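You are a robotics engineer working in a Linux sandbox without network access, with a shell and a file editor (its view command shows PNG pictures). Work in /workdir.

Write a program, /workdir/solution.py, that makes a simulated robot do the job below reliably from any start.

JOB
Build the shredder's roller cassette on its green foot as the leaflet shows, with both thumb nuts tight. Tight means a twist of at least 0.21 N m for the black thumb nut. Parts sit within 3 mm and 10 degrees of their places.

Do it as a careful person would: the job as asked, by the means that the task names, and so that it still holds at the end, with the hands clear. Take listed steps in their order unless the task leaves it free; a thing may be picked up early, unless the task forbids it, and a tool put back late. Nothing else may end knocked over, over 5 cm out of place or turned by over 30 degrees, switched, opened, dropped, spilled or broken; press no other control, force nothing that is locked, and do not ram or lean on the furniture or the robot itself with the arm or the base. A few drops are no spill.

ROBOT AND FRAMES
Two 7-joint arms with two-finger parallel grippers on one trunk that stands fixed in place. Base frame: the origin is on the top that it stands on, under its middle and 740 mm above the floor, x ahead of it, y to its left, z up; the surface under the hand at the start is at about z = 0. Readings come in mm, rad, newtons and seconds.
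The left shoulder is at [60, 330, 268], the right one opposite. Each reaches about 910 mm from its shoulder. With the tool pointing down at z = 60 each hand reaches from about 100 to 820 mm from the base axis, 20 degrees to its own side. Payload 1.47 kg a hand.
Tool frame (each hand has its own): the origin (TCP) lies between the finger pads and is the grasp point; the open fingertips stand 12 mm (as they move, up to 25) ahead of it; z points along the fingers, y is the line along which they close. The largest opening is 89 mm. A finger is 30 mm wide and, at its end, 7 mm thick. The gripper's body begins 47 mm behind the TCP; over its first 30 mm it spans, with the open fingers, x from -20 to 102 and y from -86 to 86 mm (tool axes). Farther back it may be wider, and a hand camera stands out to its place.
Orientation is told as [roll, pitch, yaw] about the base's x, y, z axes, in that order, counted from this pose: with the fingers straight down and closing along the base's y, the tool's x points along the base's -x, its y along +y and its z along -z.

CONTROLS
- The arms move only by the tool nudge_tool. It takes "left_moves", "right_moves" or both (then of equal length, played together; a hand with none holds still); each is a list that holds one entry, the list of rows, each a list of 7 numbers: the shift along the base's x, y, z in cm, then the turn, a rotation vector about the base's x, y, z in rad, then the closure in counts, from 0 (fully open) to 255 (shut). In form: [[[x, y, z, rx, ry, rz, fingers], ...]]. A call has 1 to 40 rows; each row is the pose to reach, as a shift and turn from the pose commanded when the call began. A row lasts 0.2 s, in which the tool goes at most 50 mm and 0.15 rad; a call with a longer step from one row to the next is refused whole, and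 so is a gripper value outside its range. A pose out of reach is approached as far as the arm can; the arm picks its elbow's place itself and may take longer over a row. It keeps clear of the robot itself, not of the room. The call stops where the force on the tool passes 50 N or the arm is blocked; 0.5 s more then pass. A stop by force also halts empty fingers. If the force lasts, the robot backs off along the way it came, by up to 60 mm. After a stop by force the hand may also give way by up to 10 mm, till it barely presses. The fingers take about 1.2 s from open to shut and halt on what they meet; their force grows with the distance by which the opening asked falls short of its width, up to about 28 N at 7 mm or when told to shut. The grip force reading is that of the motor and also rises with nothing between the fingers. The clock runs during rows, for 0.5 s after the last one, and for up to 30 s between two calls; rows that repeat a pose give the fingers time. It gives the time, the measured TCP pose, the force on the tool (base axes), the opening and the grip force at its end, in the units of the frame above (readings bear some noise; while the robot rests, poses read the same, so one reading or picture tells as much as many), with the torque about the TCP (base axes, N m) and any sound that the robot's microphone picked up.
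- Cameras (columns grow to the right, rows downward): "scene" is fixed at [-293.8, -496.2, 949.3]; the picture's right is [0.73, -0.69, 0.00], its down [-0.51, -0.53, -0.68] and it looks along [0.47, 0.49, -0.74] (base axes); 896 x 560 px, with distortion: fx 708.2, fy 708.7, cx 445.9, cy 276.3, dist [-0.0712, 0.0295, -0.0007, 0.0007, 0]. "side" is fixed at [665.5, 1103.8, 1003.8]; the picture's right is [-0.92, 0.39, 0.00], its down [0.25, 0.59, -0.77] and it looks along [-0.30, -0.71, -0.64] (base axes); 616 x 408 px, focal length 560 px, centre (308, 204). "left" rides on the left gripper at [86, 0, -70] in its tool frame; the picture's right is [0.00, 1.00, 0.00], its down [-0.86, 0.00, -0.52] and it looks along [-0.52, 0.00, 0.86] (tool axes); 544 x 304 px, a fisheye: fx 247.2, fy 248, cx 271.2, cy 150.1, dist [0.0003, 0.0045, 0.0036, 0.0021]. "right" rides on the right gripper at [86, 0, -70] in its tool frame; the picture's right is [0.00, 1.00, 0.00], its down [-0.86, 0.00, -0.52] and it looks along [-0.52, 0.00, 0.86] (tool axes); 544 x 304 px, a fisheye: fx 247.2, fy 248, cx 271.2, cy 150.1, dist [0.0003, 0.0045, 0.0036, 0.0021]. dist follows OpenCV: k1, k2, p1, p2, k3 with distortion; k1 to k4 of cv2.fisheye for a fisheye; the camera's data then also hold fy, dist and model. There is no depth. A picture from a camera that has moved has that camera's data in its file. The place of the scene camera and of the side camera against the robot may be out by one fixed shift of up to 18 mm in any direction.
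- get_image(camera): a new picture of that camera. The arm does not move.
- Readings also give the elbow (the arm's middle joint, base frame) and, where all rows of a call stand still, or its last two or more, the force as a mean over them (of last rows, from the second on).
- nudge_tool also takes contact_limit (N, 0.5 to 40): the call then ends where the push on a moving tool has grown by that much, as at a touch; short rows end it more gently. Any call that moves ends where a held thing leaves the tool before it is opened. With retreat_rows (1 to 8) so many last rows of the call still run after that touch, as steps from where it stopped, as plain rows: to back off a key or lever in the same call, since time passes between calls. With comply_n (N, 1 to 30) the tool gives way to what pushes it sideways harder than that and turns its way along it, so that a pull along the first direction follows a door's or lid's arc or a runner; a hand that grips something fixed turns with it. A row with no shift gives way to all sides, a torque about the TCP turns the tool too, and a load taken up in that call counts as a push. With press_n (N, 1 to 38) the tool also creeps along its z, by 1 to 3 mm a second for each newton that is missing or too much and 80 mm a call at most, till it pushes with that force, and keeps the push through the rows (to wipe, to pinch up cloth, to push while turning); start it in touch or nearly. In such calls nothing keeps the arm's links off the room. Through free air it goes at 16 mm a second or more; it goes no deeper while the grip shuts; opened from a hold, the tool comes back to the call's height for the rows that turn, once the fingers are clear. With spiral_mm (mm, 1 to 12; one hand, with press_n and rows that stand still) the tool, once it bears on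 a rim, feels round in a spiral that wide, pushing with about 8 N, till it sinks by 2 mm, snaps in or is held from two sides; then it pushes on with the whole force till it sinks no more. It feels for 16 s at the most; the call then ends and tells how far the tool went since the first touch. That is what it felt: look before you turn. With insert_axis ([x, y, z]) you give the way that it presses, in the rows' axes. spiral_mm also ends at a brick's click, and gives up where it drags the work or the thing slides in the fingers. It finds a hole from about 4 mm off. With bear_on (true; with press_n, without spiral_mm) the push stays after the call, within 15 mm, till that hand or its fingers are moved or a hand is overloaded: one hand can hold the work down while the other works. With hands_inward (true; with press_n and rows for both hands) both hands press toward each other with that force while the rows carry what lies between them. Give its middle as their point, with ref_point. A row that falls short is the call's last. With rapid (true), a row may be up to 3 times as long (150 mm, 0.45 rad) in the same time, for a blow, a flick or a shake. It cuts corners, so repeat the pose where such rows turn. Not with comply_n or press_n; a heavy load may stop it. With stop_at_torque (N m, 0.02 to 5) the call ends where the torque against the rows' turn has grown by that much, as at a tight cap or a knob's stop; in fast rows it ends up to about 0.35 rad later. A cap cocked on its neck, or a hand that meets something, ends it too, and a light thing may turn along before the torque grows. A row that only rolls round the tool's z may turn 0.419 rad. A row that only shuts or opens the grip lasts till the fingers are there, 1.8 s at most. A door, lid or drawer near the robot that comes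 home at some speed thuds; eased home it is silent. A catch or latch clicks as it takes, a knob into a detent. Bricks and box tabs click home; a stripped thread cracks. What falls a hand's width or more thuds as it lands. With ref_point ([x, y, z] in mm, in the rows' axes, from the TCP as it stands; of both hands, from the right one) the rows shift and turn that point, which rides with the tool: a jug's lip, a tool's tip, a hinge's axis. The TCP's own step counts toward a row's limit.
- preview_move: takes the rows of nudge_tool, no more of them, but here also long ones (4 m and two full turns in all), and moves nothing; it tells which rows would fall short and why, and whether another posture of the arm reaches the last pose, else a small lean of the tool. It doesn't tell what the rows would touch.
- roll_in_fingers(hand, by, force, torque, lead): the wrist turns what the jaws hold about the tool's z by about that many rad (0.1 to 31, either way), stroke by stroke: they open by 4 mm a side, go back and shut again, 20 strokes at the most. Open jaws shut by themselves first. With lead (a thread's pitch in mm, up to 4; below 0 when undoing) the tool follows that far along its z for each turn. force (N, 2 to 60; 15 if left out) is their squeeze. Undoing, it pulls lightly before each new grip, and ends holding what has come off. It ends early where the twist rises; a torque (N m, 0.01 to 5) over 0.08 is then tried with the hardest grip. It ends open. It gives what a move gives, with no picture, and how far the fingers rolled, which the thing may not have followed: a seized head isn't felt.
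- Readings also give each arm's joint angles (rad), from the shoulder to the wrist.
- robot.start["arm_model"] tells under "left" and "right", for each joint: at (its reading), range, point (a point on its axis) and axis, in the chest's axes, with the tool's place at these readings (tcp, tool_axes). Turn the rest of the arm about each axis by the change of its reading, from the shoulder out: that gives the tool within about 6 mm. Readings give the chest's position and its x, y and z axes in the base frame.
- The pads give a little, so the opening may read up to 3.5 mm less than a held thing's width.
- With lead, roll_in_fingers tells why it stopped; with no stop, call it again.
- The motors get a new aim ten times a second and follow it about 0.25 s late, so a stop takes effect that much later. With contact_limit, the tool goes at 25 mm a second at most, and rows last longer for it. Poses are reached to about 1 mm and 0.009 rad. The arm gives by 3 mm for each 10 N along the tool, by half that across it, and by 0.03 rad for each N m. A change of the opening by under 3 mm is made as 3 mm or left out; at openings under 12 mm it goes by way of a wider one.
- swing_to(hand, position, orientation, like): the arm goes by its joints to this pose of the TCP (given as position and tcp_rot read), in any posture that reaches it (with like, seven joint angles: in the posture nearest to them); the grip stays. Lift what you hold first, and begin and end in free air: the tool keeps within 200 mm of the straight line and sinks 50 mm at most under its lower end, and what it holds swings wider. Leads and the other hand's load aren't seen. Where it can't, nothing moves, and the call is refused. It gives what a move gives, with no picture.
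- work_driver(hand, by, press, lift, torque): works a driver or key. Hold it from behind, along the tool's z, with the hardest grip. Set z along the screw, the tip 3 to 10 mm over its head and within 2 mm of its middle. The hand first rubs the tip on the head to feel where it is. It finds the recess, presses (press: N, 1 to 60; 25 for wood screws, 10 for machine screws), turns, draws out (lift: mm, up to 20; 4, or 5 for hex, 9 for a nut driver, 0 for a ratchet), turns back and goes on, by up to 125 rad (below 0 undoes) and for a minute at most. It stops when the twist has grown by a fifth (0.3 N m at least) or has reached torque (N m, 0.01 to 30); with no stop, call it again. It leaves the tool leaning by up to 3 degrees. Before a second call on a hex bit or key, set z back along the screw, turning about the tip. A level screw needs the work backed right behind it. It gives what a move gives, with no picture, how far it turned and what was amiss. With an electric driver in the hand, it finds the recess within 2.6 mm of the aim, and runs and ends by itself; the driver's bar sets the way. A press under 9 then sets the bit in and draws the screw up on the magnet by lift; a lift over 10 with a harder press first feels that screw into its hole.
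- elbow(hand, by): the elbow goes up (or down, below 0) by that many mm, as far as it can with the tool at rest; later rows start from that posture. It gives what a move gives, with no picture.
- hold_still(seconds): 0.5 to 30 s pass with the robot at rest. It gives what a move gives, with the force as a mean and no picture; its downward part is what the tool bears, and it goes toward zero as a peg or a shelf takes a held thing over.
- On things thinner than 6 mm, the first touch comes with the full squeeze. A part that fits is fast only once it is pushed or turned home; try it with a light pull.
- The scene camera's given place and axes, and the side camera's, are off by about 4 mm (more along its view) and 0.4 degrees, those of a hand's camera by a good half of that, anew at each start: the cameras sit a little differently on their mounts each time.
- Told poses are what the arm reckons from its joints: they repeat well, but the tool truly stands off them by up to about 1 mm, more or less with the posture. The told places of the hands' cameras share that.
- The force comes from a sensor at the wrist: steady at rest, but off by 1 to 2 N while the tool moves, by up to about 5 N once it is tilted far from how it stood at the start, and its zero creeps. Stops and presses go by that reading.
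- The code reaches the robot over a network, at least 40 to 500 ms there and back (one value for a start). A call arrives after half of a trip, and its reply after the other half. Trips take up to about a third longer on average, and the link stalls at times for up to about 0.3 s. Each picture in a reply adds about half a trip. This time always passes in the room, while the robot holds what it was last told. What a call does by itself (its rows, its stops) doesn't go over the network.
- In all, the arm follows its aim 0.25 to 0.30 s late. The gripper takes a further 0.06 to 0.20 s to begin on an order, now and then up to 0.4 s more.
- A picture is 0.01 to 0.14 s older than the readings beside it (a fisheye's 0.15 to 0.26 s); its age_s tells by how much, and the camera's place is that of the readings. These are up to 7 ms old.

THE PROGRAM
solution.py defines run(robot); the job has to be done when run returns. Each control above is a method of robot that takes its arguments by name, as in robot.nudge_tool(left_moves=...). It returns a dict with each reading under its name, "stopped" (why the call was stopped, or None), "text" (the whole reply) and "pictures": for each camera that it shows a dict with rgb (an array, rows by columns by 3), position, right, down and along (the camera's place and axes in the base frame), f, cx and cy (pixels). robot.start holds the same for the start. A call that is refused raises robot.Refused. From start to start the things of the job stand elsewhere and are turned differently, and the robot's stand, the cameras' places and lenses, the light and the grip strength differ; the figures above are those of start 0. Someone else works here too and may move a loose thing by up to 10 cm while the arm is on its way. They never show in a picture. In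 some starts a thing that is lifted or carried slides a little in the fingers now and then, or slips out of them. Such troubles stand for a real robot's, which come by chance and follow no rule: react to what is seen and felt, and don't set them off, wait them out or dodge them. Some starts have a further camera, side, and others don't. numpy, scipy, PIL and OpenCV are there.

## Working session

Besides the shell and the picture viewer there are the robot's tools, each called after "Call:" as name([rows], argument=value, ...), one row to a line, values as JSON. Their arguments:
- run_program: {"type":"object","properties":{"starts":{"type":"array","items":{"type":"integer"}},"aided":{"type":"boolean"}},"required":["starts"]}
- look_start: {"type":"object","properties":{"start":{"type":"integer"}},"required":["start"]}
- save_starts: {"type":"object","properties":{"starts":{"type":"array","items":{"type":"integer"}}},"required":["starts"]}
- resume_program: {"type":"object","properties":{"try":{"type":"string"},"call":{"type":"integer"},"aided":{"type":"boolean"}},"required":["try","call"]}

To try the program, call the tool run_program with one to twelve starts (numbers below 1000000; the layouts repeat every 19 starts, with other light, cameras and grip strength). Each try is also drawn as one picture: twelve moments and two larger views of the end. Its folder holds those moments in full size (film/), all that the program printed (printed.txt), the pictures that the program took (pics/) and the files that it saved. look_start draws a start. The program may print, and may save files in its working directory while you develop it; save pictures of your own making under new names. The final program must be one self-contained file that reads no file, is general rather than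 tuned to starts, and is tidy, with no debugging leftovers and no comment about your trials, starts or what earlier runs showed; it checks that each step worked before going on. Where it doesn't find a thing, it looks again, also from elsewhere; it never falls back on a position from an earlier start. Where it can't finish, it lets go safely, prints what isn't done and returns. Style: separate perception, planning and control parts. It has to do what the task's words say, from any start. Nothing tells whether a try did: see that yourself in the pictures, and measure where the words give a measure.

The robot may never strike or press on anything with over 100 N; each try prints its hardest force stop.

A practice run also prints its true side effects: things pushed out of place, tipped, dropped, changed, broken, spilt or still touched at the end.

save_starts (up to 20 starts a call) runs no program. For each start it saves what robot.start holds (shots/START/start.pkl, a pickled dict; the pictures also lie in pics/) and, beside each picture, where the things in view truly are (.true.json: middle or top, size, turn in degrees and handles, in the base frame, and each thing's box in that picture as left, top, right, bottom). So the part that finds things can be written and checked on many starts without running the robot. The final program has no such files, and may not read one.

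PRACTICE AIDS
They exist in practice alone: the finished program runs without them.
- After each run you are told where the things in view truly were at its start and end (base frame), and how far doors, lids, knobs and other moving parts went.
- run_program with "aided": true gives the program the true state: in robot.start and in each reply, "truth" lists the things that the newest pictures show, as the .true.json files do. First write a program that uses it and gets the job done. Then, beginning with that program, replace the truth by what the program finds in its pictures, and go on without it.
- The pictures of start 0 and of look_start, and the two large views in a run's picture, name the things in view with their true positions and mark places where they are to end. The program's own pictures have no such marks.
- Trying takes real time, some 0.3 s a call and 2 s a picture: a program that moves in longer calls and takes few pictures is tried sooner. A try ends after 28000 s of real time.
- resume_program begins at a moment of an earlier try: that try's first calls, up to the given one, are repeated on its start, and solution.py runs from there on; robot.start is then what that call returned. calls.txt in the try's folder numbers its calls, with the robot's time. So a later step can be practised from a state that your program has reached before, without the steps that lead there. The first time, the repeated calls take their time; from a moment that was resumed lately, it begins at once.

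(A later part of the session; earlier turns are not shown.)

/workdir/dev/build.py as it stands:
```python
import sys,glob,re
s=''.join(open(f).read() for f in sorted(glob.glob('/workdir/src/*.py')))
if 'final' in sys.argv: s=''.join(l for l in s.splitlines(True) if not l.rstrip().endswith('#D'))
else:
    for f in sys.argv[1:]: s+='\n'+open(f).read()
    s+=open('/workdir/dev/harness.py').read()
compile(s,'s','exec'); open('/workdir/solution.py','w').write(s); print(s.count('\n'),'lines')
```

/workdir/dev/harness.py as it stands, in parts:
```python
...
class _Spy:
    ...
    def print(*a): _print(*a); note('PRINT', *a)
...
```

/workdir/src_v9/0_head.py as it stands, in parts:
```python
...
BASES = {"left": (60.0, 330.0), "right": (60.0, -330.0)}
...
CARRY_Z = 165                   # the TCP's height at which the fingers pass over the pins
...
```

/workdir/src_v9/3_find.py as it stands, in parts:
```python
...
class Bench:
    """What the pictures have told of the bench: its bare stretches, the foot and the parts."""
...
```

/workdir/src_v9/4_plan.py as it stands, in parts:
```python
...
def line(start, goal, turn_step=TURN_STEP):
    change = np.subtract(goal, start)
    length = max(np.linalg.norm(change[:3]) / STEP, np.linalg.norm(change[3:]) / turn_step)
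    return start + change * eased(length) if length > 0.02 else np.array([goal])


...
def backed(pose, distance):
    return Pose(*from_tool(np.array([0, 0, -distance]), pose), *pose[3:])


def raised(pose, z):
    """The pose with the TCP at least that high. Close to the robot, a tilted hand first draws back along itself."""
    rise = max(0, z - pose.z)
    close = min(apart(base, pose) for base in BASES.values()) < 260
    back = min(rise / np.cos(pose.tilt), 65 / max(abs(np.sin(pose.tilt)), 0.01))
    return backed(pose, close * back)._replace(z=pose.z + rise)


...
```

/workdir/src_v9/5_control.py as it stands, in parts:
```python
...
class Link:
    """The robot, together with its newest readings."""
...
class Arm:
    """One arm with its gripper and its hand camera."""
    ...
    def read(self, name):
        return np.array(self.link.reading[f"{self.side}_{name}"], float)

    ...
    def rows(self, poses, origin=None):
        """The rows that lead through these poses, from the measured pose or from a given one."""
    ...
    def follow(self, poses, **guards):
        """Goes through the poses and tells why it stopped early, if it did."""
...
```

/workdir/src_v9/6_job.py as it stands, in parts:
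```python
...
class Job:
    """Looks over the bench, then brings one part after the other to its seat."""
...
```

Call:
run_program(starts=[112,113,114,115,116,117,118,119,120,121,122,123])

```text
start 112: the program ran to its end; ended at 1300 s after 619 calls; force stops 0; side effects: none; picture: runs/062_start112/film.png
truly, at the start (base frame, mm): cream gear middle [445.0, 67.0, 6.0], turned -82.0 degrees; cream gear middle [379.0, 490.0, 6.0], turned 95.0 degrees; black gear cover middle [133.0, -93.0, 4.0], turned -119.0 degrees; ribbed steel ring middle [191.0, 224.0, 6.0], turned -161.0 degrees; blue spacer middle [404.0, 0.0, 6.0], turned 164.0 degrees; ribbed steel ring middle [186.0, 465.0, 6.0], turned 26.0 degrees; blue spacer middle [239.0, 85.0, 6.0], turned -148.0 degrees; ribbed steel ring middle [456.0, 386.0, 6.0], turned 163.0 degrees; blue spacer middle [385.0, -321.0, 6.0], turned -170.0 degrees; ribbed steel ring middle [279.0, 439.0, 6.0], turned 47.0 degrees; blue spacer middle [263.0, -141.0, 6.0], turned 74.0 degrees; ribbed steel ring middle [246.0, 342.0, 6.0], turned -73.0 degrees; blue spacer middle [374.0, -241.0, 6.0], turned -131.0 degrees; green end plate middle [504.0, -219.0, 5.0], turned -119.0 degrees; bronze bush middle [362.0, 312.0, 9.0], turned -61.0 degrees; bronze bush middle [443.0, 453.0, 9.0], turned -135.0 degrees
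truly, at the end (base frame, mm): cream gear middle [330.0, 128.0, 24.0], turned -80.0 degrees; cream gear middle [330.0, 172.0, 24.0], turned 90.0 degrees; black gear cover middle [330.0, 150.0, 35.0], turned -90.0 degrees; ribbed steel ring middle [330.0, 172.0, 88.0], turned -151.0 degrees; blue spacer middle [329.0, 128.0, 45.0], turned 164.0 degrees; ribbed steel ring middle [330.0, 128.0, 78.0], turned -18.0 degrees; blue spacer middle [330.0, 173.0, 56.0], turned -149.0 degrees; ribbed steel ring middle [330.0, 128.0, 56.0], turned 160.0 degrees; blue spacer middle [330.0, 128.0, 89.0], turned -137.0 degrees; ribbed steel ring middle [330.0, 172.0, 45.0], turned 30.0 degrees; blue spacer middle [330.0, 128.0, 67.0], turned 74.0 degrees; ribbed steel ring middle [330.0, 172.0, 67.0], turned -89.0 degrees; blue spacer middle [330.0, 173.0, 78.0], turned -133.0 degrees; green end plate middle [330.0, 150.0, 101.0], turned -90.0 degrees; bronze bush middle [330.0, 128.0, 106.0], turned -92.0 degrees; bronze bush middle [330.0, 172.0, 106.0], turned -135.0 degrees
Trying again, as the gear is no longer where it was.
A thumb nut is tightened to 0.24 N m.
A thumb nut is tightened to 0.30 N m.
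The cassette is built and both thumb nuts are tight.

start 113: the program ran to its end; ended at 1201 s after 585 calls; force stops 0; side effects: none; picture: runs/062_start113/film.png
truly, at the start (base frame, mm): cream gear middle [436.0, 305.0, 6.0], turned 82.0 degrees; cream gear middle [201.0, 81.0, 6.0], turned 2.0 degrees; black gear cover middle [283.0, -321.0, 4.0], turned -95.0 degrees; ribbed steel ring middle [170.0, 392.0, 6.0], turned 114.0 degrees; blue spacer middle [518.0, 24.0, 6.0], turned -73.0 degrees; ribbed steel ring middle [348.0, 266.0, 6.0], turned 150.0 degrees; blue spacer middle [270.0, -186.0, 6.0], turned 139.0 degrees; ribbed steel ring middle [417.0, 67.0, 6.0], turned -91.0 degrees; blue spacer middle [247.0, -122.0, 6.0], turned 154.0 degrees; ribbed steel ring middle [552.0, 405.0, 6.0], turned -66.0 degrees; blue spacer middle [175.0, -159.0, 6.0], turned 5.0 degrees; ribbed steel ring middle [252.0, 233.0, 6.0], turned -114.0 degrees; blue spacer middle [409.0, -376.0, 6.0], turned -74.0 degrees; green end plate middle [437.0, -204.0, 5.0], turned 106.0 degrees; bronze bush middle [320.0, 426.0, 9.0], turned 170.0 degrees; bronze bush middle [517.0, -57.0, 9.0], turned -18.0 degrees
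truly, at the end (base frame, mm): cream gear middle [330.0, 28.0, 24.0], turned 98.0 degrees; cream gear middle [330.0, 72.0, 24.0], turned 30.0 degrees; black gear cover middle [330.0, 50.0, 35.0], turned -90.0 degrees; ribbed steel ring middle [330.0, 72.0, 89.0], turned 90.0 degrees; blue spacer middle [330.0, 28.0, 89.0], turned -75.0 degrees; ribbed steel ring middle [330.0, 72.0, 67.0], turned 90.0 degrees; blue spacer middle [330.0, 72.0, 56.0], turned 137.0 degrees; ribbed steel ring middle [330.0, 72.0, 45.0], turned -28.0 degrees; blue spacer middle [330.0, 28.0, 67.0], turned 154.0 degrees; ribbed steel ring middle [330.0, 28.0, 56.0], turned -138.0 degrees; blue spacer middle [330.0, 72.0, 78.0], turned -42.0 degrees; ribbed steel ring middle [330.0, 28.0, 78.0], turned 160.0 degrees; blue spacer middle [330.0, 28.0, 45.0], turned -58.0 degrees; green end plate middle [330.0, 50.0, 101.0], turned 90.0 degrees; bronze bush middle [330.0, 72.0, 106.0], turned 139.0 degrees; bronze bush middle [330.0, 28.0, 106.0], turned -29.0 degrees
A thumb nut is tightened to 0.30 N m.
A thumb nut is tightened to 0.27 N m.
The cassette is built and both thumb nuts are tight.

start 114: the program ran to its end; ended at 1432 s after 592 calls; force stops 0; side effects: none; picture: runs/062_start114/film.png
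truly, at the start (base frame, mm): cream gear middle [85.0, 229.0, 6.0], turned -28.0 degrees; cream gear middle [221.0, 192.0, 6.0], turned 31.0 degrees; black gear cover middle [328.0, -205.0, 4.0], turned 63.0 degrees; ribbed steel ring middle [348.0, 259.0, 6.0], turned 106.0 degrees; blue spacer middle [406.0, -399.0, 6.0], turned 70.0 degrees; ribbed steel ring middle [490.0, 148.0, 6.0], turned -27.0 degrees; blue spacer middle [209.0, 62.0, 6.0], turned 166.0 degrees; ribbed steel ring middle [386.0, 449.0, 6.0], turned 128.0 degrees; blue spacer middle [498.0, -25.0, 6.0], turned 37.0 degrees; ribbed steel ring middle [318.0, 161.0, 6.0], turned 164.0 degrees; blue spacer middle [395.0, -346.0, 6.0], turned -3.0 degrees; ribbed steel ring middle [590.0, 297.0, 6.0], turned -157.0 degrees; blue spacer middle [184.0, -322.0, 6.0], turned -58.0 degrees; green end plate middle [555.0, -322.0, 5.0], turned -67.0 degrees; bronze bush middle [248.0, 8.0, 9.0], turned 155.0 degrees; bronze bush middle [503.0, 242.0, 9.0], turned 34.0 degrees
truly, at the end (base frame, mm): cream gear middle [330.0, -22.0, 24.0], turned 40.0 degrees; cream gear middle [330.0, 22.0, 24.0], turned 29.0 degrees; black gear cover middle [330.0, 0.0, 35.0], turned 90.0 degrees; ribbed steel ring middle [330.0, 22.0, 45.0], turned 89.0 degrees; ribbed steel ring middle [330.0, -22.0, 78.0], turned 41.0 degrees; blue spacer middle [329.0, -22.0, 45.0], turned 167.0 degrees; ribbed steel ring middle [330.0, -22.0, 56.0], turned 98.0 degrees; blue spacer middle [330.0, 22.0, 78.0], turned 132.0 degrees; ribbed steel ring middle [330.0, 22.0, 67.0], turned 89.0 degrees; blue spacer middle [331.0, 23.0, 56.0], turned -12.0 degrees; ribbed steel ring middle [330.0, 22.0, 89.0], turned 30.0 degrees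; blue spacer middle [330.0, -21.0, 89.0], turned -43.0 degrees; green end plate middle [330.0, 0.0, 101.0], turned -90.0 degrees; bronze bush middle [330.0, -22.0, 106.0], turned -131.0 degrees; bronze bush middle [330.0, 22.0, 106.0], turned 33.0 degrees; black thumb nut middle [330.0, 75.0, 115.0], turned -63.0 degrees
A thumb nut is tightened to 0.30 N m.
A thumb nut is tightened to 0.30 N m.
The cassette is built and both thumb nuts are tight.

start 115: the program ran to its end; ended at 1096 s after 540 calls; force stops 0; side effects: none; picture: runs/062_start115/film.png
truly, at the start (base frame, mm): cream gear middle [376.0, 214.0, 6.0], turned 78.0 degrees; cream gear middle [242.0, 281.0, 6.0], turned -6.0 degrees; black gear cover middle [361.0, -234.0, 4.0], turned 51.0 degrees; ribbed steel ring middle [339.0, 303.0, 6.0], turned 16.0 degrees; blue spacer middle [508.0, -23.0, 6.0], turned 115.0 degrees; ribbed steel ring middle [415.0, 55.0, 6.0], turned -178.0 degrees; blue spacer middle [287.0, -94.0, 6.0], turned 172.0 degrees; ribbed steel ring middle [266.0, 394.0, 6.0], turned -53.0 degrees; blue spacer middle [384.0, -73.0, 6.0], turned -112.0 degrees; ribbed steel ring middle [214.0, 158.0, 6.0], turned 73.0 degrees; blue spacer middle [495.0, -206.0, 6.0], turned -100.0 degrees; ribbed steel ring middle [428.0, 306.0, 6.0], turned 82.0 degrees; blue spacer middle [229.0, -161.0, 6.0], turned -25.0 degrees; green end plate middle [304.0, -457.0, 5.0], turned 105.0 degrees; bronze bush middle [447.0, 469.0, 9.0], turned 170.0 degrees; bronze bush middle [232.0, 64.0, 9.0], turned -48.0 degrees
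truly, at the end (base frame, mm): cream gear middle [330.0, 28.0, 24.0], turned -20.0 degrees; black gear cover middle [330.0, 50.0, 35.0], turned 90.0 degrees; ribbed steel ring middle [330.0, 28.0, 56.0], turned -82.0 degrees; blue spacer middle [330.0, 28.0, 89.0], turned 93.0 degrees; ribbed steel ring middle [330.0, 72.0, 45.0], turned -88.0 degrees; blue spacer middle [330.0, 73.0, 56.0], turned -158.0 degrees; ribbed steel ring middle [330.0, 72.0, 89.0], turned -90.0 degrees; blue spacer middle [330.0, 28.0, 67.0], turned -164.0 degrees; ribbed steel ring middle [330.0, 28.0, 78.0], turned 38.0 degrees; blue spacer middle [330.0, 72.0, 78.0], turned -3.0 degrees; ribbed steel ring middle [330.0, 72.0, 67.0], turned 90.0 degrees; blue spacer middle [329.0, 29.0, 45.0], turned -23.0 degrees; green end plate middle [330.0, 50.0, 101.0], turned 90.0 degrees; bronze bush middle [330.0, 72.0, 106.0], turned 138.0 degrees; bronze bush middle [330.0, 28.0, 106.0], turned 13.0 degrees; black thumb nut middle [330.0, -25.0, 115.0], turned 133.0 degrees
A thumb nut is tightened to 0.30 N m.
A thumb nut is tightened to 0.30 N m.
The cassette is built and both thumb nuts are tight.

start 116: the program ran to its end; ended at 1477 s after 772 calls; force stops 0; side effects: none; picture: runs/062_start116/film.png
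truly, at the start (base frame, mm): cream gear middle [215.0, 315.0, 6.0], turned 169.0 degrees; cream gear middle [192.0, 532.0, 6.0], turned -143.0 degrees; black gear cover middle [120.0, -93.0, 4.0], turned -91.0 degrees; ribbed steel ring middle [104.0, 484.0, 6.0], turned 30.0 degrees; blue spacer middle [228.0, -161.0, 6.0], turned -35.0 degrees; ribbed steel ring middle [348.0, 302.0, 6.0], turned 157.0 degrees; blue spacer middle [399.0, 64.0, 6.0], turned 70.0 degrees; ribbed steel ring middle [401.0, 499.0, 6.0], turned -55.0 degrees; blue spacer middle [233.0, -352.0, 6.0], turned 145.0 degrees; ribbed steel ring middle [394.0, 412.0, 6.0], turned 90.0 degrees; blue spacer middle [276.0, -106.0, 6.0], turned 168.0 degrees; ribbed steel ring middle [197.0, 161.0, 6.0], turned 45.0 degrees; blue spacer middle [510.0, -163.0, 6.0], turned -90.0 degrees; green end plate middle [377.0, -162.0, 5.0], turned -87.0 degrees; bronze bush middle [248.0, -19.0, 9.0], turned 105.0 degrees; bronze bush middle [203.0, -13.0, 9.0], turned 71.0 degrees
truly, at the end (base frame, mm): cream gear middle [280.0, 78.0, 24.0], turned 160.0 degrees; cream gear middle [280.0, 122.0, 24.0], turned 151.0 degrees; black gear cover middle [280.0, 100.0, 35.0], turned -90.0 degrees; blue spacer middle [280.0, 122.0, 56.0], turned -16.0 degrees; ribbed steel ring middle [280.0, 78.0, 78.0], turned 159.0 degrees; blue spacer middle [280.0, 78.0, 45.0], turned 73.0 degrees; ribbed steel ring middle [280.0, 78.0, 56.0], turned -80.0 degrees; ribbed steel ring middle [280.0, 122.0, 45.0], turned 89.0 degrees; blue spacer middle [280.0, 79.0, 67.0], turned -163.0 degrees; ribbed steel ring middle [280.0, 122.0, 67.0], turned 151.0 degrees; blue spacer middle [279.0, 122.0, 78.0], turned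 75.0 degrees; green end plate middle [280.0, 100.0, 101.0], turned -90.0 degrees; bronze bush middle [280.0, 78.0, 106.0], turned 141.0 degrees; bronze bush middle [280.0, 122.0, 106.0], turned -48.0 degrees; black thumb nut middle [280.0, 175.0, 115.0], turned 148.0 degrees; black thumb nut middle [280.0, 25.0, 115.0], turned 173.0 degrees
Trying again, as the left hand did not get where it was sent (stopped in row 16 (left hand): the held thing left the tool; the commanded pose is now the measured one).
Trying again, as the fingers missed the ring.
Trying again, as the left hand did not get where it was sent (stopped in row 5 (left hand): the held thing left the tool; the commanded pose is now the measured one).
Trying again, as the left hand did not get where it was sent (stopped in row 5 (left hand): the held thing left the tool; the commanded pose is now the measured one).
Trying again, as the end plate is no longer where it was.
A thumb nut is tightened to 0.27 N m.
A thumb nut is tightened to 0.25 N m.
The cassette is built and both thumb nuts are tight.

start 117: the program ran to its end; ended at 1135 s after 597 calls; force stops 0; side effects: none; picture: runs/062_start117/film.png
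truly, at the start (base frame, mm): cream gear middle [241.0, 199.0, 6.0], turned -145.0 degrees; cream gear middle [296.0, 406.0, 6.0], turned 98.0 degrees; black gear cover middle [359.0, -282.0, 4.0], turned -101.0 degrees; ribbed steel ring middle [287.0, 486.0, 6.0], turned -93.0 degrees; blue spacer middle [102.0, -208.0, 6.0], turned 48.0 degrees; ribbed steel ring middle [418.0, 227.0, 6.0], turned 43.0 degrees; blue spacer middle [162.0, -107.0, 6.0], turned 89.0 degrees; ribbed steel ring middle [99.0, 193.0, 6.0], turned -136.0 degrees; blue spacer middle [391.0, -133.0, 6.0], turned 28.0 degrees; ribbed steel ring middle [449.0, 395.0, 6.0], turned -78.0 degrees; blue spacer middle [163.0, 42.0, 6.0], turned -80.0 degrees; ribbed steel ring middle [607.0, 295.0, 6.0], turned -102.0 degrees; blue spacer middle [425.0, -18.0, 6.0], turned -156.0 degrees; green end plate middle [511.0, -323.0, 5.0], turned -96.0 degrees; bronze bush middle [192.0, 303.0, 9.0], turned 106.0 degrees; bronze bush middle [478.0, 19.0, 9.0], turned -37.0 degrees
truly, at the end (base frame, mm): cream gear middle [330.0, 28.0, 24.0], turned -140.0 degrees; black gear cover middle [330.0, 50.0, 35.0], turned -90.0 degrees; ribbed steel ring middle [330.0, 28.0, 56.0], turned -138.0 degrees; blue spacer middle [330.0, 28.0, 89.0], turned 46.0 degrees; ribbed steel ring middle [330.0, 72.0, 45.0], turned 30.0 degrees; blue spacer middle [330.0, 28.0, 45.0], turned 89.0 degrees; ribbed steel ring middle [330.0, 72.0, 89.0], turned -150.0 degrees; blue spacer middle [330.0, 72.0, 78.0], turned 13.0 degrees; ribbed steel ring middle [330.0, 72.0, 67.0], turned -152.0 degrees; blue spacer middle [330.0, 72.0, 56.0], turned -64.0 degrees; ribbed steel ring middle [330.0, 28.0, 78.0], turned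 102.0 degrees; blue spacer middle [330.0, 28.0, 67.0], turned -155.0 degrees; green end plate middle [330.0, 50.0, 101.0], turned -90.0 degrees; bronze bush middle [172.0, 26.0, 11.0], turned 4.0 degrees; bronze bush middle [330.0, 72.0, 106.0], turned -37.0 degrees; black thumb nut middle [440.0, 75.0, 9.0], turned -26.0 degrees
Trying again, as the fingers missed the spacer.
Trying again, as the left hand did not get where it was sent (stopped in row 14 (left hand): the held thing left the tool; the commanded pose is now the measured one).
Trying again, as the left hand did not get where it was sent (stopped in row 20 (left hand): the held thing left the tool; the commanded pose is now the measured one).
Trying again, as the left hand did not get where it was sent (stopped in row 9 (left hand): the held thing left the tool; the commanded pose is now the measured one).
Trying again, as the left hand did not get where it was sent (None).
Trying again, as the left hand did not get where it was sent (None).
Trying again, as the left hand did not get where it was sent (None).
Trying again, as the left hand did not get where it was sent (None).
Trying again, as the left hand did not get where it was sent (None).
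Trying again, as the left hand did not get where it was sent (None).
Trying again, as the left hand did not get where it was sent (None).
Trying again, as the left hand did not get where it was sent (None).
Trying again, as the left hand did not get where it was sent (None).
Not done, as the bush could not be seated. Still to be fitted: bush, thumb nut, thumb nut.
The left hand may not be clear, as the left hand did not get where it was sent (None).

start 118: the program ran to its end; ended at 1326 s after 623 calls; force stops 0; side effects: none; picture: runs/062_start118/film.png
truly, at the start (base frame, mm): cream gear middle [239.0, 254.0, 6.0], turned 128.0 degrees; cream gear middle [146.0, 211.0, 6.0], turned -18.0 degrees; black gear cover middle [193.0, -205.0, 4.0], turned -40.0 degrees; ribbed steel ring middle [167.0, 348.0, 6.0], turned -150.0 degrees; blue spacer middle [213.0, -400.0, 6.0], turned 78.0 degrees; ribbed steel ring middle [363.0, 214.0, 6.0], turned 33.0 degrees; blue spacer middle [477.0, 78.0, 6.0], turned 20.0 degrees; ribbed steel ring middle [224.0, 442.0, 6.0], turned -21.0 degrees; blue spacer middle [461.0, -121.0, 6.0], turned 178.0 degrees; ribbed steel ring middle [490.0, 375.0, 6.0], turned -95.0 degrees; blue spacer middle [213.0, -55.0, 6.0], turned 1.0 degrees; ribbed steel ring middle [481.0, 235.0, 6.0], turned -19.0 degrees; blue spacer middle [450.0, -255.0, 6.0], turned 43.0 degrees; green end plate middle [613.0, -162.0, 5.0], turned 127.0 degrees; bronze bush middle [423.0, 46.0, 9.0], turned -90.0 degrees; bronze bush middle [237.0, 69.0, 9.0], turned 101.0 degrees
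truly, at the end (base frame, mm): cream gear middle [330.0, 72.0, 24.0], turned 150.0 degrees; cream gear middle [330.0, 28.0, 24.0], turned 40.0 degrees; black gear cover middle [330.0, 50.0, 35.0], turned -90.0 degrees; ribbed steel ring middle [330.0, 72.0, 89.0], turned -151.0 degrees; blue spacer middle [330.0, 28.0, 89.0], turned 106.0 degrees; ribbed steel ring middle [330.0, 72.0, 45.0], turned 30.0 degrees; blue spacer middle [330.0, 73.0, 78.0], turned 94.0 degrees; ribbed steel ring middle [330.0, 28.0, 78.0], turned -82.0 degrees; blue spacer middle [330.0, 72.0, 56.0], turned 179.0 degrees; ribbed steel ring middle [330.0, 28.0, 56.0], turned -80.0 degrees; blue spacer middle [330.0, 28.0, 67.0], turned -24.0 degrees; ribbed steel ring middle [330.0, 72.0, 67.0], turned 30.0 degrees; blue spacer middle [330.0, 28.0, 45.0], turned 45.0 degrees; green end plate middle [330.0, 50.0, 101.0], turned -90.0 degrees; bronze bush middle [330.0, 72.0, 106.0], turned -46.0 degrees; bronze bush middle [330.0, 28.0, 106.0], turned 42.0 degrees
A thumb nut is tightened to 0.27 N m.
A thumb nut is tightened to 0.30 N m.
The cassette is built and both thumb nuts are tight.

start 119: the program ran to its end; ended at 1261 s after 660 calls; force stops 0; side effects: none; picture: runs/062_start119/film.png
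truly, at the start (base frame, mm): cream gear middle [434.0, 398.0, 6.0], turned 132.0 degrees; cream gear middle [244.0, 457.0, 6.0], turned -157.0 degrees; black gear cover middle [171.0, -43.0, 4.0], turned 6.0 degrees; ribbed steel ring middle [556.0, 412.0, 6.0], turned 172.0 degrees; blue spacer middle [479.0, -68.0, 6.0], turned 16.0 degrees; ribbed steel ring middle [392.0, -110.0, 6.0], turned -102.0 degrees; blue spacer middle [116.0, -257.0, 6.0], turned 13.0 degrees; ribbed steel ring middle [254.0, 326.0, 6.0], turned 60.0 degrees; blue spacer middle [507.0, 5.0, 6.0], turned -171.0 degrees; ribbed steel ring middle [153.0, 152.0, 6.0], turned 119.0 degrees; blue spacer middle [434.0, -221.0, 6.0], turned 122.0 degrees; ribbed steel ring middle [366.0, 235.0, 6.0], turned 134.0 degrees; blue spacer middle [378.0, -357.0, 6.0], turned -155.0 degrees; green end plate middle [551.0, -286.0, 5.0], turned 107.0 degrees; bronze bush middle [224.0, 35.0, 9.0], turned -76.0 degrees; bronze bush middle [411.0, 77.0, 9.0], turned 169.0 degrees
truly, at the end (base frame, mm): cream gear middle [330.0, 72.0, 24.0], turned 88.0 degrees; cream gear middle [330.0, 28.0, 24.0], turned 163.0 degrees; black gear cover middle [330.0, 50.0, 35.0], turned 90.0 degrees; ribbed steel ring middle [330.0, 72.0, 67.0], turned 92.0 degrees; blue spacer middle [329.0, 28.0, 45.0], turned 32.0 degrees; ribbed steel ring middle [330.0, 72.0, 45.0], turned -150.0 degrees; blue spacer middle [330.0, 28.0, 89.0], turned -24.0 degrees; ribbed steel ring middle [330.0, 28.0, 78.0], turned 41.0 degrees; blue spacer middle [329.0, 72.0, 78.0], turned 156.0 degrees; ribbed steel ring middle [330.0, 72.0, 89.0], turned 151.0 degrees; blue spacer middle [330.0, 28.0, 67.0], turned 123.0 degrees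; ribbed steel ring middle [330.0, 28.0, 56.0], turned 44.0 degrees; blue spacer middle [330.0, 73.0, 56.0], turned -139.0 degrees; green end plate middle [330.0, 50.0, 101.0], turned 90.0 degrees; bronze bush middle [330.0, 72.0, 106.0], turned -120.0 degrees; bronze bush middle [330.0, 28.0, 106.0], turned -101.0 degrees
Trying again, as the fingers missed the ring.
A thumb nut is tightened to 0.30 N m.
A thumb nut is tightened to 0.30 N m.
The cassette is built and both thumb nuts are tight.

start 120: the program ran to its end; ended at 1346 s after 596 calls; force stops 0; side effects: none; picture: runs/062_start120/film.png
truly, at the start (base frame, mm): cream gear middle [475.0, 154.0, 6.0], turned -90.0 degrees; cream gear middle [275.0, 199.0, 6.0], turned 132.0 degrees; black gear cover middle [235.0, -235.0, 4.0], turned 51.0 degrees; ribbed steel ring middle [186.0, 308.0, 6.0], turned -166.0 degrees; blue spacer middle [565.0, -234.0, 6.0], turned -116.0 degrees; ribbed steel ring middle [158.0, 27.0, 6.0], turned -97.0 degrees; blue spacer middle [435.0, -14.0, 6.0], turned 9.0 degrees; ribbed steel ring middle [370.0, 220.0, 6.0], turned -85.0 degrees; blue spacer middle [506.0, -60.0, 6.0], turned 18.0 degrees; ribbed steel ring middle [568.0, 410.0, 6.0], turned 112.0 degrees; blue spacer middle [239.0, -18.0, 6.0], turned -4.0 degrees; ribbed steel ring middle [389.0, 373.0, 6.0], turned 66.0 degrees; blue spacer middle [562.0, -302.0, 6.0], turned 146.0 degrees; green end plate middle [429.0, -158.0, 5.0], turned -98.0 degrees; bronze bush middle [302.0, 372.0, 9.0], turned 130.0 degrees; bronze bush middle [179.0, 432.0, 9.0], turned 111.0 degrees
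truly, at the end (base frame, mm): cream gear middle [330.0, 28.0, 24.0], turned -21.0 degrees; cream gear middle [330.0, 72.0, 24.0], turned 150.0 degrees; black gear cover middle [330.0, 50.0, 35.0], turned 90.0 degrees; ribbed steel ring middle [330.0, 72.0, 89.0], turned 151.0 degrees; blue spacer middle [330.0, 73.0, 78.0], turned -45.0 degrees; ribbed steel ring middle [330.0, 72.0, 45.0], turned -30.0 degrees; blue spacer middle [330.0, 73.0, 56.0], turned -7.0 degrees; ribbed steel ring middle [330.0, 28.0, 78.0], turned -78.0 degrees; blue spacer middle [330.0, 28.0, 89.0], turned 59.0 degrees; ribbed steel ring middle [330.0, 72.0, 67.0], turned 30.0 degrees; blue spacer middle [330.0, 28.0, 67.0], turned 1.0 degrees; ribbed steel ring middle [330.0, 28.0, 56.0], turned 40.0 degrees; blue spacer middle [330.0, 28.0, 45.0], turned 149.0 degrees; green end plate middle [330.0, 50.0, 101.0], turned -90.0 degrees; bronze bush middle [330.0, 72.0, 106.0], turned 117.0 degrees; bronze bush middle [330.0, 28.0, 106.0], turned 61.0 degrees
A thumb nut is tightened to 0.30 N m.
A thumb nut is tightened to 0.24 N m.
The cassette is built and both thumb nuts are tight.

start 121: the program ran to its end; ended at 1321 s after 619 calls; force stops 0; side effects: none; picture: runs/062_start121/film.png
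truly, at the start (base frame, mm): cream gear middle [447.0, 406.0, 6.0], turned 132.0 degrees; cream gear middle [652.0, 267.0, 6.0], turned 133.0 degrees; black gear cover middle [11.0, 174.0, 4.0], turned 141.0 degrees; ribbed steel ring middle [488.0, 582.0, 6.0], turned 61.0 degrees; blue spacer middle [56.0, -101.0, 6.0], turned -13.0 degrees; ribbed steel ring middle [312.0, 534.0, 6.0], turned -35.0 degrees; blue spacer middle [218.0, 295.0, 6.0], turned 121.0 degrees; ribbed steel ring middle [610.0, 395.0, 6.0], turned 94.0 degrees; blue spacer middle [158.0, 166.0, 6.0], turned -92.0 degrees; ribbed steel ring middle [642.0, 553.0, 6.0], turned -98.0 degrees; blue spacer middle [200.0, 119.0, 6.0], turned -63.0 degrees; ribbed steel ring middle [283.0, 351.0, 6.0], turned 160.0 degrees; blue spacer middle [131.0, -2.0, 6.0], turned 134.0 degrees; green end plate middle [240.0, -176.0, 5.0], turned -44.0 degrees; bronze bush middle [559.0, 442.0, 9.0], turned 121.0 degrees; bronze bush middle [371.0, 387.0, 9.0], turned 166.0 degrees
truly, at the end (base frame, mm): cream gear middle [355.0, 242.0, 24.0], turned 165.0 degrees; cream gear middle [324.0, 211.0, 24.0], turned 175.0 degrees; black gear cover middle [339.0, 226.0, 35.0], turned -135.0 degrees; ribbed steel ring middle [355.0, 242.0, 45.0], turned 45.0 degrees; blue spacer middle [324.0, 211.0, 89.0], turned 61.0 degrees; ribbed steel ring middle [324.0, 211.0, 56.0], turned -4.0 degrees; blue spacer middle [356.0, 242.0, 78.0], turned 165.0 degrees; ribbed steel ring middle [355.0, 242.0, 67.0], turned 167.0 degrees; blue spacer middle [356.0, 241.0, 56.0], turned -62.0 degrees; ribbed steel ring middle [355.0, 242.0, 89.0], turned -76.0 degrees; blue spacer middle [324.0, 211.0, 45.0], turned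 -1.0 degrees; ribbed steel ring middle [324.0, 211.0, 78.0], turned 178.0 degrees; blue spacer middle [324.0, 211.0, 67.0], turned 178.0 degrees; green end plate middle [340.0, 226.0, 101.0], turned -135.0 degrees; bronze bush middle [355.0, 242.0, 106.0], turned 121.0 degrees; bronze bush middle [324.0, 211.0, 106.0], turned 150.0 degrees
Trying again, as the gear is no longer where it was.
A thumb nut is tightened to 0.25 N m.
A thumb nut is tightened to 0.30 N m.
The cassette is built and both thumb nuts are tight.

start 122: the program ran to its end; ended at 1135 s after 585 calls; force stops 0; side effects: none; picture: runs/062_start122/film.png
truly, at the start (base frame, mm): cream gear middle [463.0, 191.0, 6.0], turned -17.0 degrees; cream gear middle [258.0, 331.0, 6.0], turned -110.0 degrees; black gear cover middle [313.0, -122.0, 4.0], turned -95.0 degrees; ribbed steel ring middle [127.0, 435.0, 6.0], turned -91.0 degrees; blue spacer middle [179.0, -1.0, 6.0], turned -78.0 degrees; ribbed steel ring middle [210.0, 113.0, 6.0], turned 114.0 degrees; blue spacer middle [449.0, 12.0, 6.0], turned 81.0 degrees; ribbed steel ring middle [359.0, 297.0, 6.0], turned -107.0 degrees; blue spacer middle [125.0, 20.0, 6.0], turned 21.0 degrees; ribbed steel ring middle [313.0, 438.0, 6.0], turned -107.0 degrees; blue spacer middle [523.0, -32.0, 6.0], turned 80.0 degrees; ribbed steel ring middle [467.0, 351.0, 6.0], turned 16.0 degrees; blue spacer middle [333.0, -256.0, 6.0], turned 46.0 degrees; green end plate middle [562.0, -165.0, 5.0], turned 90.0 degrees; bronze bush middle [252.0, 205.0, 9.0], turned -148.0 degrees; bronze bush middle [516.0, 477.0, 9.0], turned 89.0 degrees
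truly, at the end (base frame, mm): cream gear middle [330.0, 122.0, 24.0], turned -30.0 degrees; cream gear middle [330.0, 78.0, 24.0], turned -142.0 degrees; black gear cover middle [330.0, 100.0, 35.0], turned -90.0 degrees; ribbed steel ring middle [330.0, 122.0, 89.0], turned -149.0 degrees; blue spacer middle [330.0, 122.0, 56.0], turned -138.0 degrees; ribbed steel ring middle [330.0, 122.0, 67.0], turned 88.0 degrees; blue spacer middle [330.0, 78.0, 45.0], turned 83.0 degrees; ribbed steel ring middle [330.0, 78.0, 56.0], turned -140.0 degrees; blue spacer middle [330.0, 78.0, 89.0], turned 24.0 degrees; ribbed steel ring middle [330.0, 122.0, 45.0], turned -150.0 degrees; blue spacer middle [330.0, 122.0, 78.0], turned 163.0 degrees; ribbed steel ring middle [330.0, 78.0, 78.0], turned -20.0 degrees; blue spacer middle [330.0, 78.0, 67.0], turned 46.0 degrees; green end plate middle [330.0, 100.0, 101.0], turned 90.0 degrees; bronze bush middle [330.0, 78.0, 106.0], turned 2.0 degrees; bronze bush middle [330.0, 122.0, 106.0], turned -1.0 degrees
A thumb nut is tightened to 0.27 N m.
A thumb nut is tightened to 0.30 N m.
The cassette is built and both thumb nuts are tight.

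start 123: the program ran to its end; ended at 1179 s after 613 calls; force stops 0; side effects: none; picture: runs/062_start123/film.png
truly, at the start (base frame, mm): cream gear middle [424.0, 57.0, 6.0], turned 40.0 degrees; cream gear middle [408.0, 169.0, 6.0], turned -82.0 degrees; black gear cover middle [247.0, -298.0, 4.0], turned -46.0 degrees; ribbed steel ring middle [187.0, 122.0, 6.0], turned 114.0 degrees; blue spacer middle [424.0, -42.0, 6.0], turned -99.0 degrees; ribbed steel ring middle [406.0, 434.0, 6.0], turned 98.0 degrees; blue spacer middle [447.0, -373.0, 6.0], turned 28.0 degrees; ribbed steel ring middle [488.0, 145.0, 6.0], turned -109.0 degrees; blue spacer middle [185.0, -161.0, 6.0], turned -123.0 degrees; ribbed steel ring middle [199.0, 293.0, 6.0], turned 37.0 degrees; blue spacer middle [488.0, -43.0, 6.0], turned -7.0 degrees; ribbed steel ring middle [501.0, 311.0, 6.0], turned 29.0 degrees; blue spacer middle [390.0, -350.0, 6.0], turned 134.0 degrees; green end plate middle [565.0, -227.0, 5.0], turned -55.0 degrees; bronze bush middle [345.0, 269.0, 9.0], turned -175.0 degrees; bronze bush middle [227.0, 218.0, 9.0], turned -38.0 degrees
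truly, at the end (base frame, mm): cream gear middle [330.0, 28.0, 24.0], turned -19.0 degrees; cream gear middle [330.0, 72.0, 24.0], turned -149.0 degrees; black gear cover middle [330.0, 50.0, 35.0], turned 90.0 degrees; ribbed steel ring middle [330.0, 72.0, 45.0], turned 90.0 degrees; blue spacer middle [330.0, 28.0, 45.0], turned -102.0 degrees; ribbed steel ring middle [330.0, 28.0, 56.0], turned 101.0 degrees; blue spacer middle [329.0, 28.0, 67.0], turned 44.0 degrees; ribbed steel ring middle [330.0, 28.0, 78.0], turned -82.0 degrees; blue spacer middle [330.0, 28.0, 89.0], turned -166.0 degrees; ribbed steel ring middle [330.0, 72.0, 89.0], turned 29.0 degrees; blue spacer middle [330.0, 72.0, 78.0], turned 68.0 degrees; ribbed steel ring middle [330.0, 72.0, 67.0], turned -90.0 degrees; blue spacer middle [330.0, 72.0, 56.0], turned -134.0 degrees; green end plate middle [330.0, 50.0, 101.0], turned -90.0 degrees; bronze bush middle [330.0, 72.0, 106.0], turned 135.0 degrees; bronze bush middle [330.0, 28.0, 106.0], turned -34.0 degrees
Trying again, as the left hand did not get where it was sent (stopped in row 7 (left hand): the held thing left the tool; the commanded pose is now the measured one).
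A thumb nut is tightened to 0.27 N m.
A thumb nut is tightened to 0.30 N m.
The cassette is built and both thumb nuts are tight.
```

View /workdir/runs/062_start117/film.png

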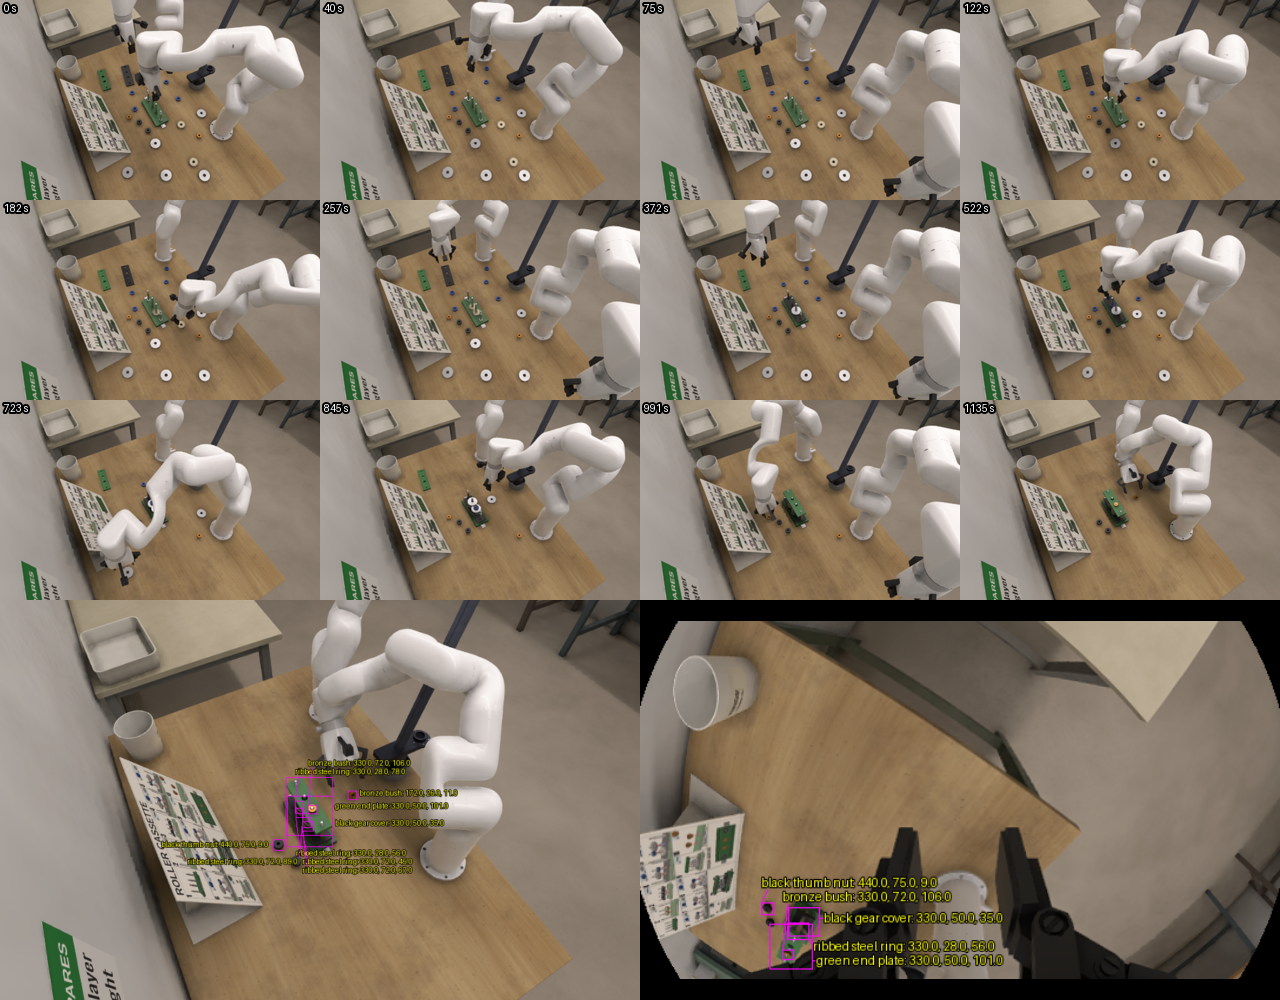

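```bash
cd /workdir; tail -90 runs/062_start117/calls.txt | awk '{printf "%s %s %s | ", $1,$2,$4} END{print ""}'; ls runs/062_start117/pics | tail -16; for f in $(ls runs/062_start117/pics/*.json | tail -8); do echo $f; cut -c1-170 $f; echo; done
```

```text
508 1007.5 nudge_tool | 509 1014.0 nudge_tool | 510 1015.5 nudge_tool | 511 1017.7 nudge_tool | 512 1018.0 get_image | 513 1019.1 preview_move | 514 1025.8 nudge_tool | 515 1026.1 preview_move | 516 1030.2 nudge_tool | 517 1035.3 nudge_tool | 518 1035.5 get_image | 519 1037.3 nudge_tool | 520 1038.6 nudge_tool | 521 1041.3 nudge_tool | 522 1043.0 nudge_tool | 523 1043.5 preview_move | 524 1046.0 nudge_tool | 525 1047.4 nudge_tool | 526 1049.4 nudge_tool | 527 1049.7 preview_move | 528 1052.1 nudge_tool | 529 1052.4 get_image | 530 1053.1 preview_move | 531 1055.1 nudge_tool | 532 1055.4 get_image | 533 1056.3 preview_move | 534 1061.4 nudge_tool | 535 1061.7 get_image | 536 1062.1 preview_move | 537 1065.5 nudge_tool | 538 1065.8 get_image | 539 1066.2 preview_move | 540 1069.6 nudge_tool | 541 1071.0 elbow | 542 1071.3 get_image | 543 1071.8 preview_move | 544 1075.1 nudge_tool | 545 1076.4 elbow | 546 1076.7 get_image | 547 1078.1 preview_move | 548 1080.8 nudge_tool | 549 1087.1 nudge_tool | 550 1088.7 nudge_tool | 551 1089.9 nudge_tool | 552 1091.2 nudge_tool | 553 1092.4 nudge_tool | 554 1093.6 nudge_tool | 555 1096.4 nudge_tool | 556 1098.1 nudge_tool | 557 1098.7 preview_move | 558 1103.5 nudge_tool | 559 1105.8 nudge_tool | 560 1107.2 nudge_tool | 561 1108.6 nudge_tool | 562 1109.8 nudge_tool | 563 1110.9 nudge_tool | 564 1112.1 nudge_tool | 565 1113.1 nudge_tool | 566 1114.5 nudge_tool | 567 1115.5 nudge_tool | 568 1116.9 nudge_tool | 569 1117.8 nudge_tool | 570 1119.3 nudge_tool | 571 1120.3 nudge_tool | 572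 1121.8 nudge_tool | 573 1122.8 nudge_tool | 574 1123.8 nudge_tool | 575 1124.9 nudge_tool | 576 1125.9 nudge_tool | 577 1126.9 nudge_tool | 578 1127.9 nudge_tool | 579 1128.9 nudge_tool | 580 1129.1 preview_move | 581 1129.6 preview_move | 582 1129.9 preview_move | 583 1130.2 preview_move | 584 1130.5 preview_move | 585 1130.8 preview_move | 586 1131.1 preview_move | 587 1131.5 preview_move | 588 1131.7 preview_move | 589 1132.1 preview_move | 590 1132.3 preview_move | 591 1132.6 preview_move | 592 1132.9 preview_move | 593 1133.2 preview_move | 594 1133.4 preview_move | 595 1133.7 preview_move | 596 1134.3 preview_move | 597 1134.8 preview_move | 
566_right.json
566_right.png
572_left.json
572_left.png
584_left.json
584_left.png
587_left.json
587_left.png
590_left.json
590_left.png
593_left.json
593_left.png
597_left.json
597_left.png
601_left.json
601_left.png
runs/062_start117/pics/566_right.json
{"position": [328.9, 158.6, 245.7], "right": [1.0, -0.0058, -0.0002], "down": [-0.0048, -0.8564, 0.5162], "along": [-0.0033, -0.5162, -0.8564], "f": 247.2, "cx": 271.2, "

runs/062_start117/pics/572_left.json
{"position": [322.9, 267.2, 123.1], "right": [-0.261, -0.9653, 0.0018], "down": [-0.5332, 0.1457, 0.8334], "along": [-0.8047, 0.2166, -0.5527], "f": 247.2, "cx": 271.2, "

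runs/062_start117/pics/584_left.json
{"position": [415.6, 206.8, 338.1], "right": [-0.3248, -0.9458, -0.004], "down": [-0.8543, 0.2915, 0.4304], "along": [-0.4058, 0.1432, -0.9027], "f": 247.2, "cx": 271.2, 

runs/062_start117/pics/587_left.json
{"position": [435.9, 318.9, 338.0], "right": [-0.0317, -0.9995, 0.004], "down": [-0.903, 0.0303, 0.4286], "along": [-0.4285, 0.0099, -0.9035], "f": 247.2, "cx": 271.2, "c

runs/062_start117/pics/590_left.json
{"position": [206.2, 184.4, 245.1], "right": [-0.5888, 0.8083, -0.0007], "down": [0.6918, 0.5042, 0.517], "along": [0.4182, 0.3039, -0.856], "f": 247.2, "cx": 271.2, "cy"

runs/062_start117/pics/593_left.json
{"position": [300.8, 153.2, 244.8], "right": [-0.9584, -0.2857, 0.0024], "down": [-0.2431, 0.8195, 0.519], "along": [-0.1503, 0.4967, -0.8548], "f": 247.2, "cx": 271.2, "

runs/062_start117/pics/597_left.json
{"position": [361.7, 230.1, 244.7], "right": [-0.067, -0.9978, -0.0026], "down": [-0.8548, 0.0561, 0.5159], "along": [-0.5146, 0.0368, -0.8566], "f": 247.2, "cx": 271.2, 

runs/062_start117/pics/601_left.json
{"position": [310.8, 313.8, 245.3], "right": [0.9144, -0.4048, 0.0013], "down": [-0.347, -0.7825, 0.517], "along": [-0.2083, -0.4731, -0.856], "f": 247.2, "cx": 271.2, "c
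```

```bash
cd /workdir; cat > dev/x_probe.py <<'E'

def _init(self, robot):
    self.link = Link(robot); self.arms = [Arm(self.link, side) for side in BASES]; self.active = self.arms[0]; self.bench = Bench()
Job.__init__ = _init
def _build(self):
    arm = self.arms[0]; arm.opening = float(arm.read('opening'))
    def st(tag): print(tag, np.array(arm.pose).round(2), arm.read('joint angles'), arm.read('elbow'), arm.read('tcp_rot'), self.arms[1].read('position'), self.arms[1].read('elbow'))
    st('state'); print(self.link.reading['text'][:500])
    p = arm.pose
    for name, g in [('back35', backed(p, 35)), ('back100', backed(p, 100)), ('up', p._replace(z=165)), ('raised', raised(p, 165)), ('up0', p._replace(z=165, tilt=0)), ('up60', p._replace(z=p.z + 40))]:
        print(name, np.array(g).round(2), arm.link.robot.r.preview_move(**arm.rows(line(p, g)))['text'][:260])
    clear = backed(arm.pose, 35)
    print(arm.follow(np.vstack([line(arm.pose, clear), line(clear, raised(clear, CARRY_Z))])), self.link.reading['text'][:400]); st('after')
Job.build = _build
Job.stand_down = lambda self: None
E
python3 dev/build.py dev/x_probe.py
```

```text
1988 lines
```

Call:
resume_program(try="062_start117", call=560)

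```text
start 117: the program ran to its end; ended at 1110 s after 7 calls; force stops 0; side effects: none; picture: runs/063_start117/film.png
truly, at the start (base frame, mm): cream gear middle [241.0, 199.0, 6.0], turned -145.0 degrees; cream gear middle [296.0, 406.0, 6.0], turned 98.0 degrees; black gear cover middle [359.0, -282.0, 4.0], turned -101.0 degrees; ribbed steel ring middle [287.0, 486.0, 6.0], turned -93.0 degrees; blue spacer middle [102.0, -208.0, 6.0], turned 48.0 degrees; ribbed steel ring middle [418.0, 227.0, 6.0], turned 43.0 degrees; blue spacer middle [162.0, -107.0, 6.0], turned 89.0 degrees; ribbed steel ring middle [99.0, 193.0, 6.0], turned -136.0 degrees; blue spacer middle [391.0, -133.0, 6.0], turned 28.0 degrees; ribbed steel ring middle [449.0, 395.0, 6.0], turned -78.0 degrees; blue spacer middle [163.0, 42.0, 6.0], turned -80.0 degrees; ribbed steel ring middle [607.0, 295.0, 6.0], turned -102.0 degrees; blue spacer middle [425.0, -18.0, 6.0], turned -156.0 degrees; green end plate middle [511.0, -323.0, 5.0], turned -96.0 degrees; bronze bush middle [192.0, 303.0, 9.0], turned 106.0 degrees; bronze bush middle [478.0, 19.0, 9.0], turned -37.0 degrees
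truly, at the end (base frame, mm): cream gear middle [330.0, 28.0, 24.0], turned -140.0 degrees; cream gear middle [330.0, 72.0, 24.0], turned 91.0 degrees; black gear cover middle [330.0, 50.0, 35.0], turned -90.0 degrees; ribbed steel ring middle [330.0, 28.0, 56.0], turned -138.0 degrees; blue spacer middle [330.0, 28.0, 89.0], turned 46.0 degrees; ribbed steel ring middle [330.0, 72.0, 45.0], turned 30.0 degrees; blue spacer middle [330.0, 28.0, 45.0], turned 89.0 degrees; ribbed steel ring middle [330.0, 72.0, 89.0], turned -150.0 degrees; blue spacer middle [330.0, 72.0, 78.0], turned 13.0 degrees; ribbed steel ring middle [330.0, 72.0, 67.0], turned -152.0 degrees; blue spacer middle [330.0, 72.0, 56.0], turned -64.0 degrees; ribbed steel ring middle [330.0, 28.0, 78.0], turned 102.0 degrees; blue spacer middle [330.0, 28.0, 67.0], turned -155.0 degrees; green end plate middle [330.0, 50.0, 101.0], turned -90.0 degrees; bronze bush middle [172.0, 26.0, 11.0], turned 5.0 degrees; bronze bush middle [330.0, 72.0, 106.0], turned -37.0 degrees
.9  -1.74] [ 277.7 -641.7  399.4] [  -9.9 -308.1  556. ]
time: 1107.2
left_position: [174.5, 14.2, 27.5]
left_tcp_rot: [0.002, 0.899, -1.743]
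left_contact_force: [-0.6, 0.4, 0.3]
left_mean force: [-0.69, 0.4, 0.4]
left_torque: [-0.07, -0.04, -0.09]
left_opening: 36.0
left_gripper_force: 0.1
left_joint angles: [-1.038, -0.78, 2.382, 1.958, 0.143, 1.438, 2.587]
left_elbow: [-26.9, 111.2, 449.1]
right_position: [277.7, -641.7, 399.4]
right_tcp_rot: [-0.003, 0.098, 2.185]
right_contact_force: [0.5, -0.8, 0.3]
right_mean force: [0.5, -0.71, 0.29]
right_tor
back35 [169.81 -12.79  49.28   4.54   0.9 ] left hand would fall short: row 3 (row 3: the arm would meet the other arm; short by 4.0 mm and 0.0 rad; no clear posture reaches the last pose from here; it does with the tool turned by [0.035, 0.157, 0.209] rad about the base axes)
back100 [161.09 -62.91  89.74   4.54   0.9 ] left hand would fall short: row 3, 4, 5 (row 3: the arm would meet the other arm; short by 36.0 mm and 0.0 rad; no clear posture reaches the last pose from here; it does with the tool turned by [0.052, 0.314, 0.419] rad about the base axes)
up [174.5   14.2  165.     4.54   0.9 ] left hand would fall short: row 3, 4, 5, 6 (row 3: the arm would meet the other arm; short by 13.0 mm and 0.0 rad; no clear posture reaches the last pose from here; it does with the tool turned by [0.035, 0.157, 0.209] rad about the base axes)
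raised [174.5   14.2  165.     4.54   0.9 ] left hand would fall short: row 3, 4, 5, 6 (row 3: the arm would meet the other arm; short by 13.0 mm and 0.0 rad; no clear posture reaches the last pose from here; it does with the tool turned by [0.035, 0.157, 0.209] rad about the base axes)
up0 [174.5   14.2  165.     4.54   0.  ] every row is in reach
up60 [174.5   14.2   67.5    4.54   0.9 ] every row is in reach
None time: 1110.2
left_position: [170.2, -8.9, 46.3]
left_tcp_rot: [-0.002, 0.902, -1.744]
left_contact_force: [-0.7, 0.9, -0.2]
left_torque: [-0.07, -0.07, -0.12]
left_opening: 36.0
left_gripper_force: 0.0
left_joint angles: [-1.047, -0.798, 2.372, 1.855, 0.147, 1.531, 2.583]
left_elbow: [-27.1, 107.0, 446.1]
left hand out of reach, approached as far as the arm can: row 3 (row 3: the arm would meet th
after [170.2   -8.9   46.3    4.54   0.9 ] [-1.05 -0.8   2.37  1.85  0.15  1.53  2.58] [-27.1 107.  446.1] [-0.    0.9  -1.74] [ 277.7 -641.8  399.4] [  -9.9 -308.1  556. ]
The cassette is built and both thumb nuts are tight.
sim 1110 s, real 2 s, cpu 0 s, 1 calls, 0 pics
```

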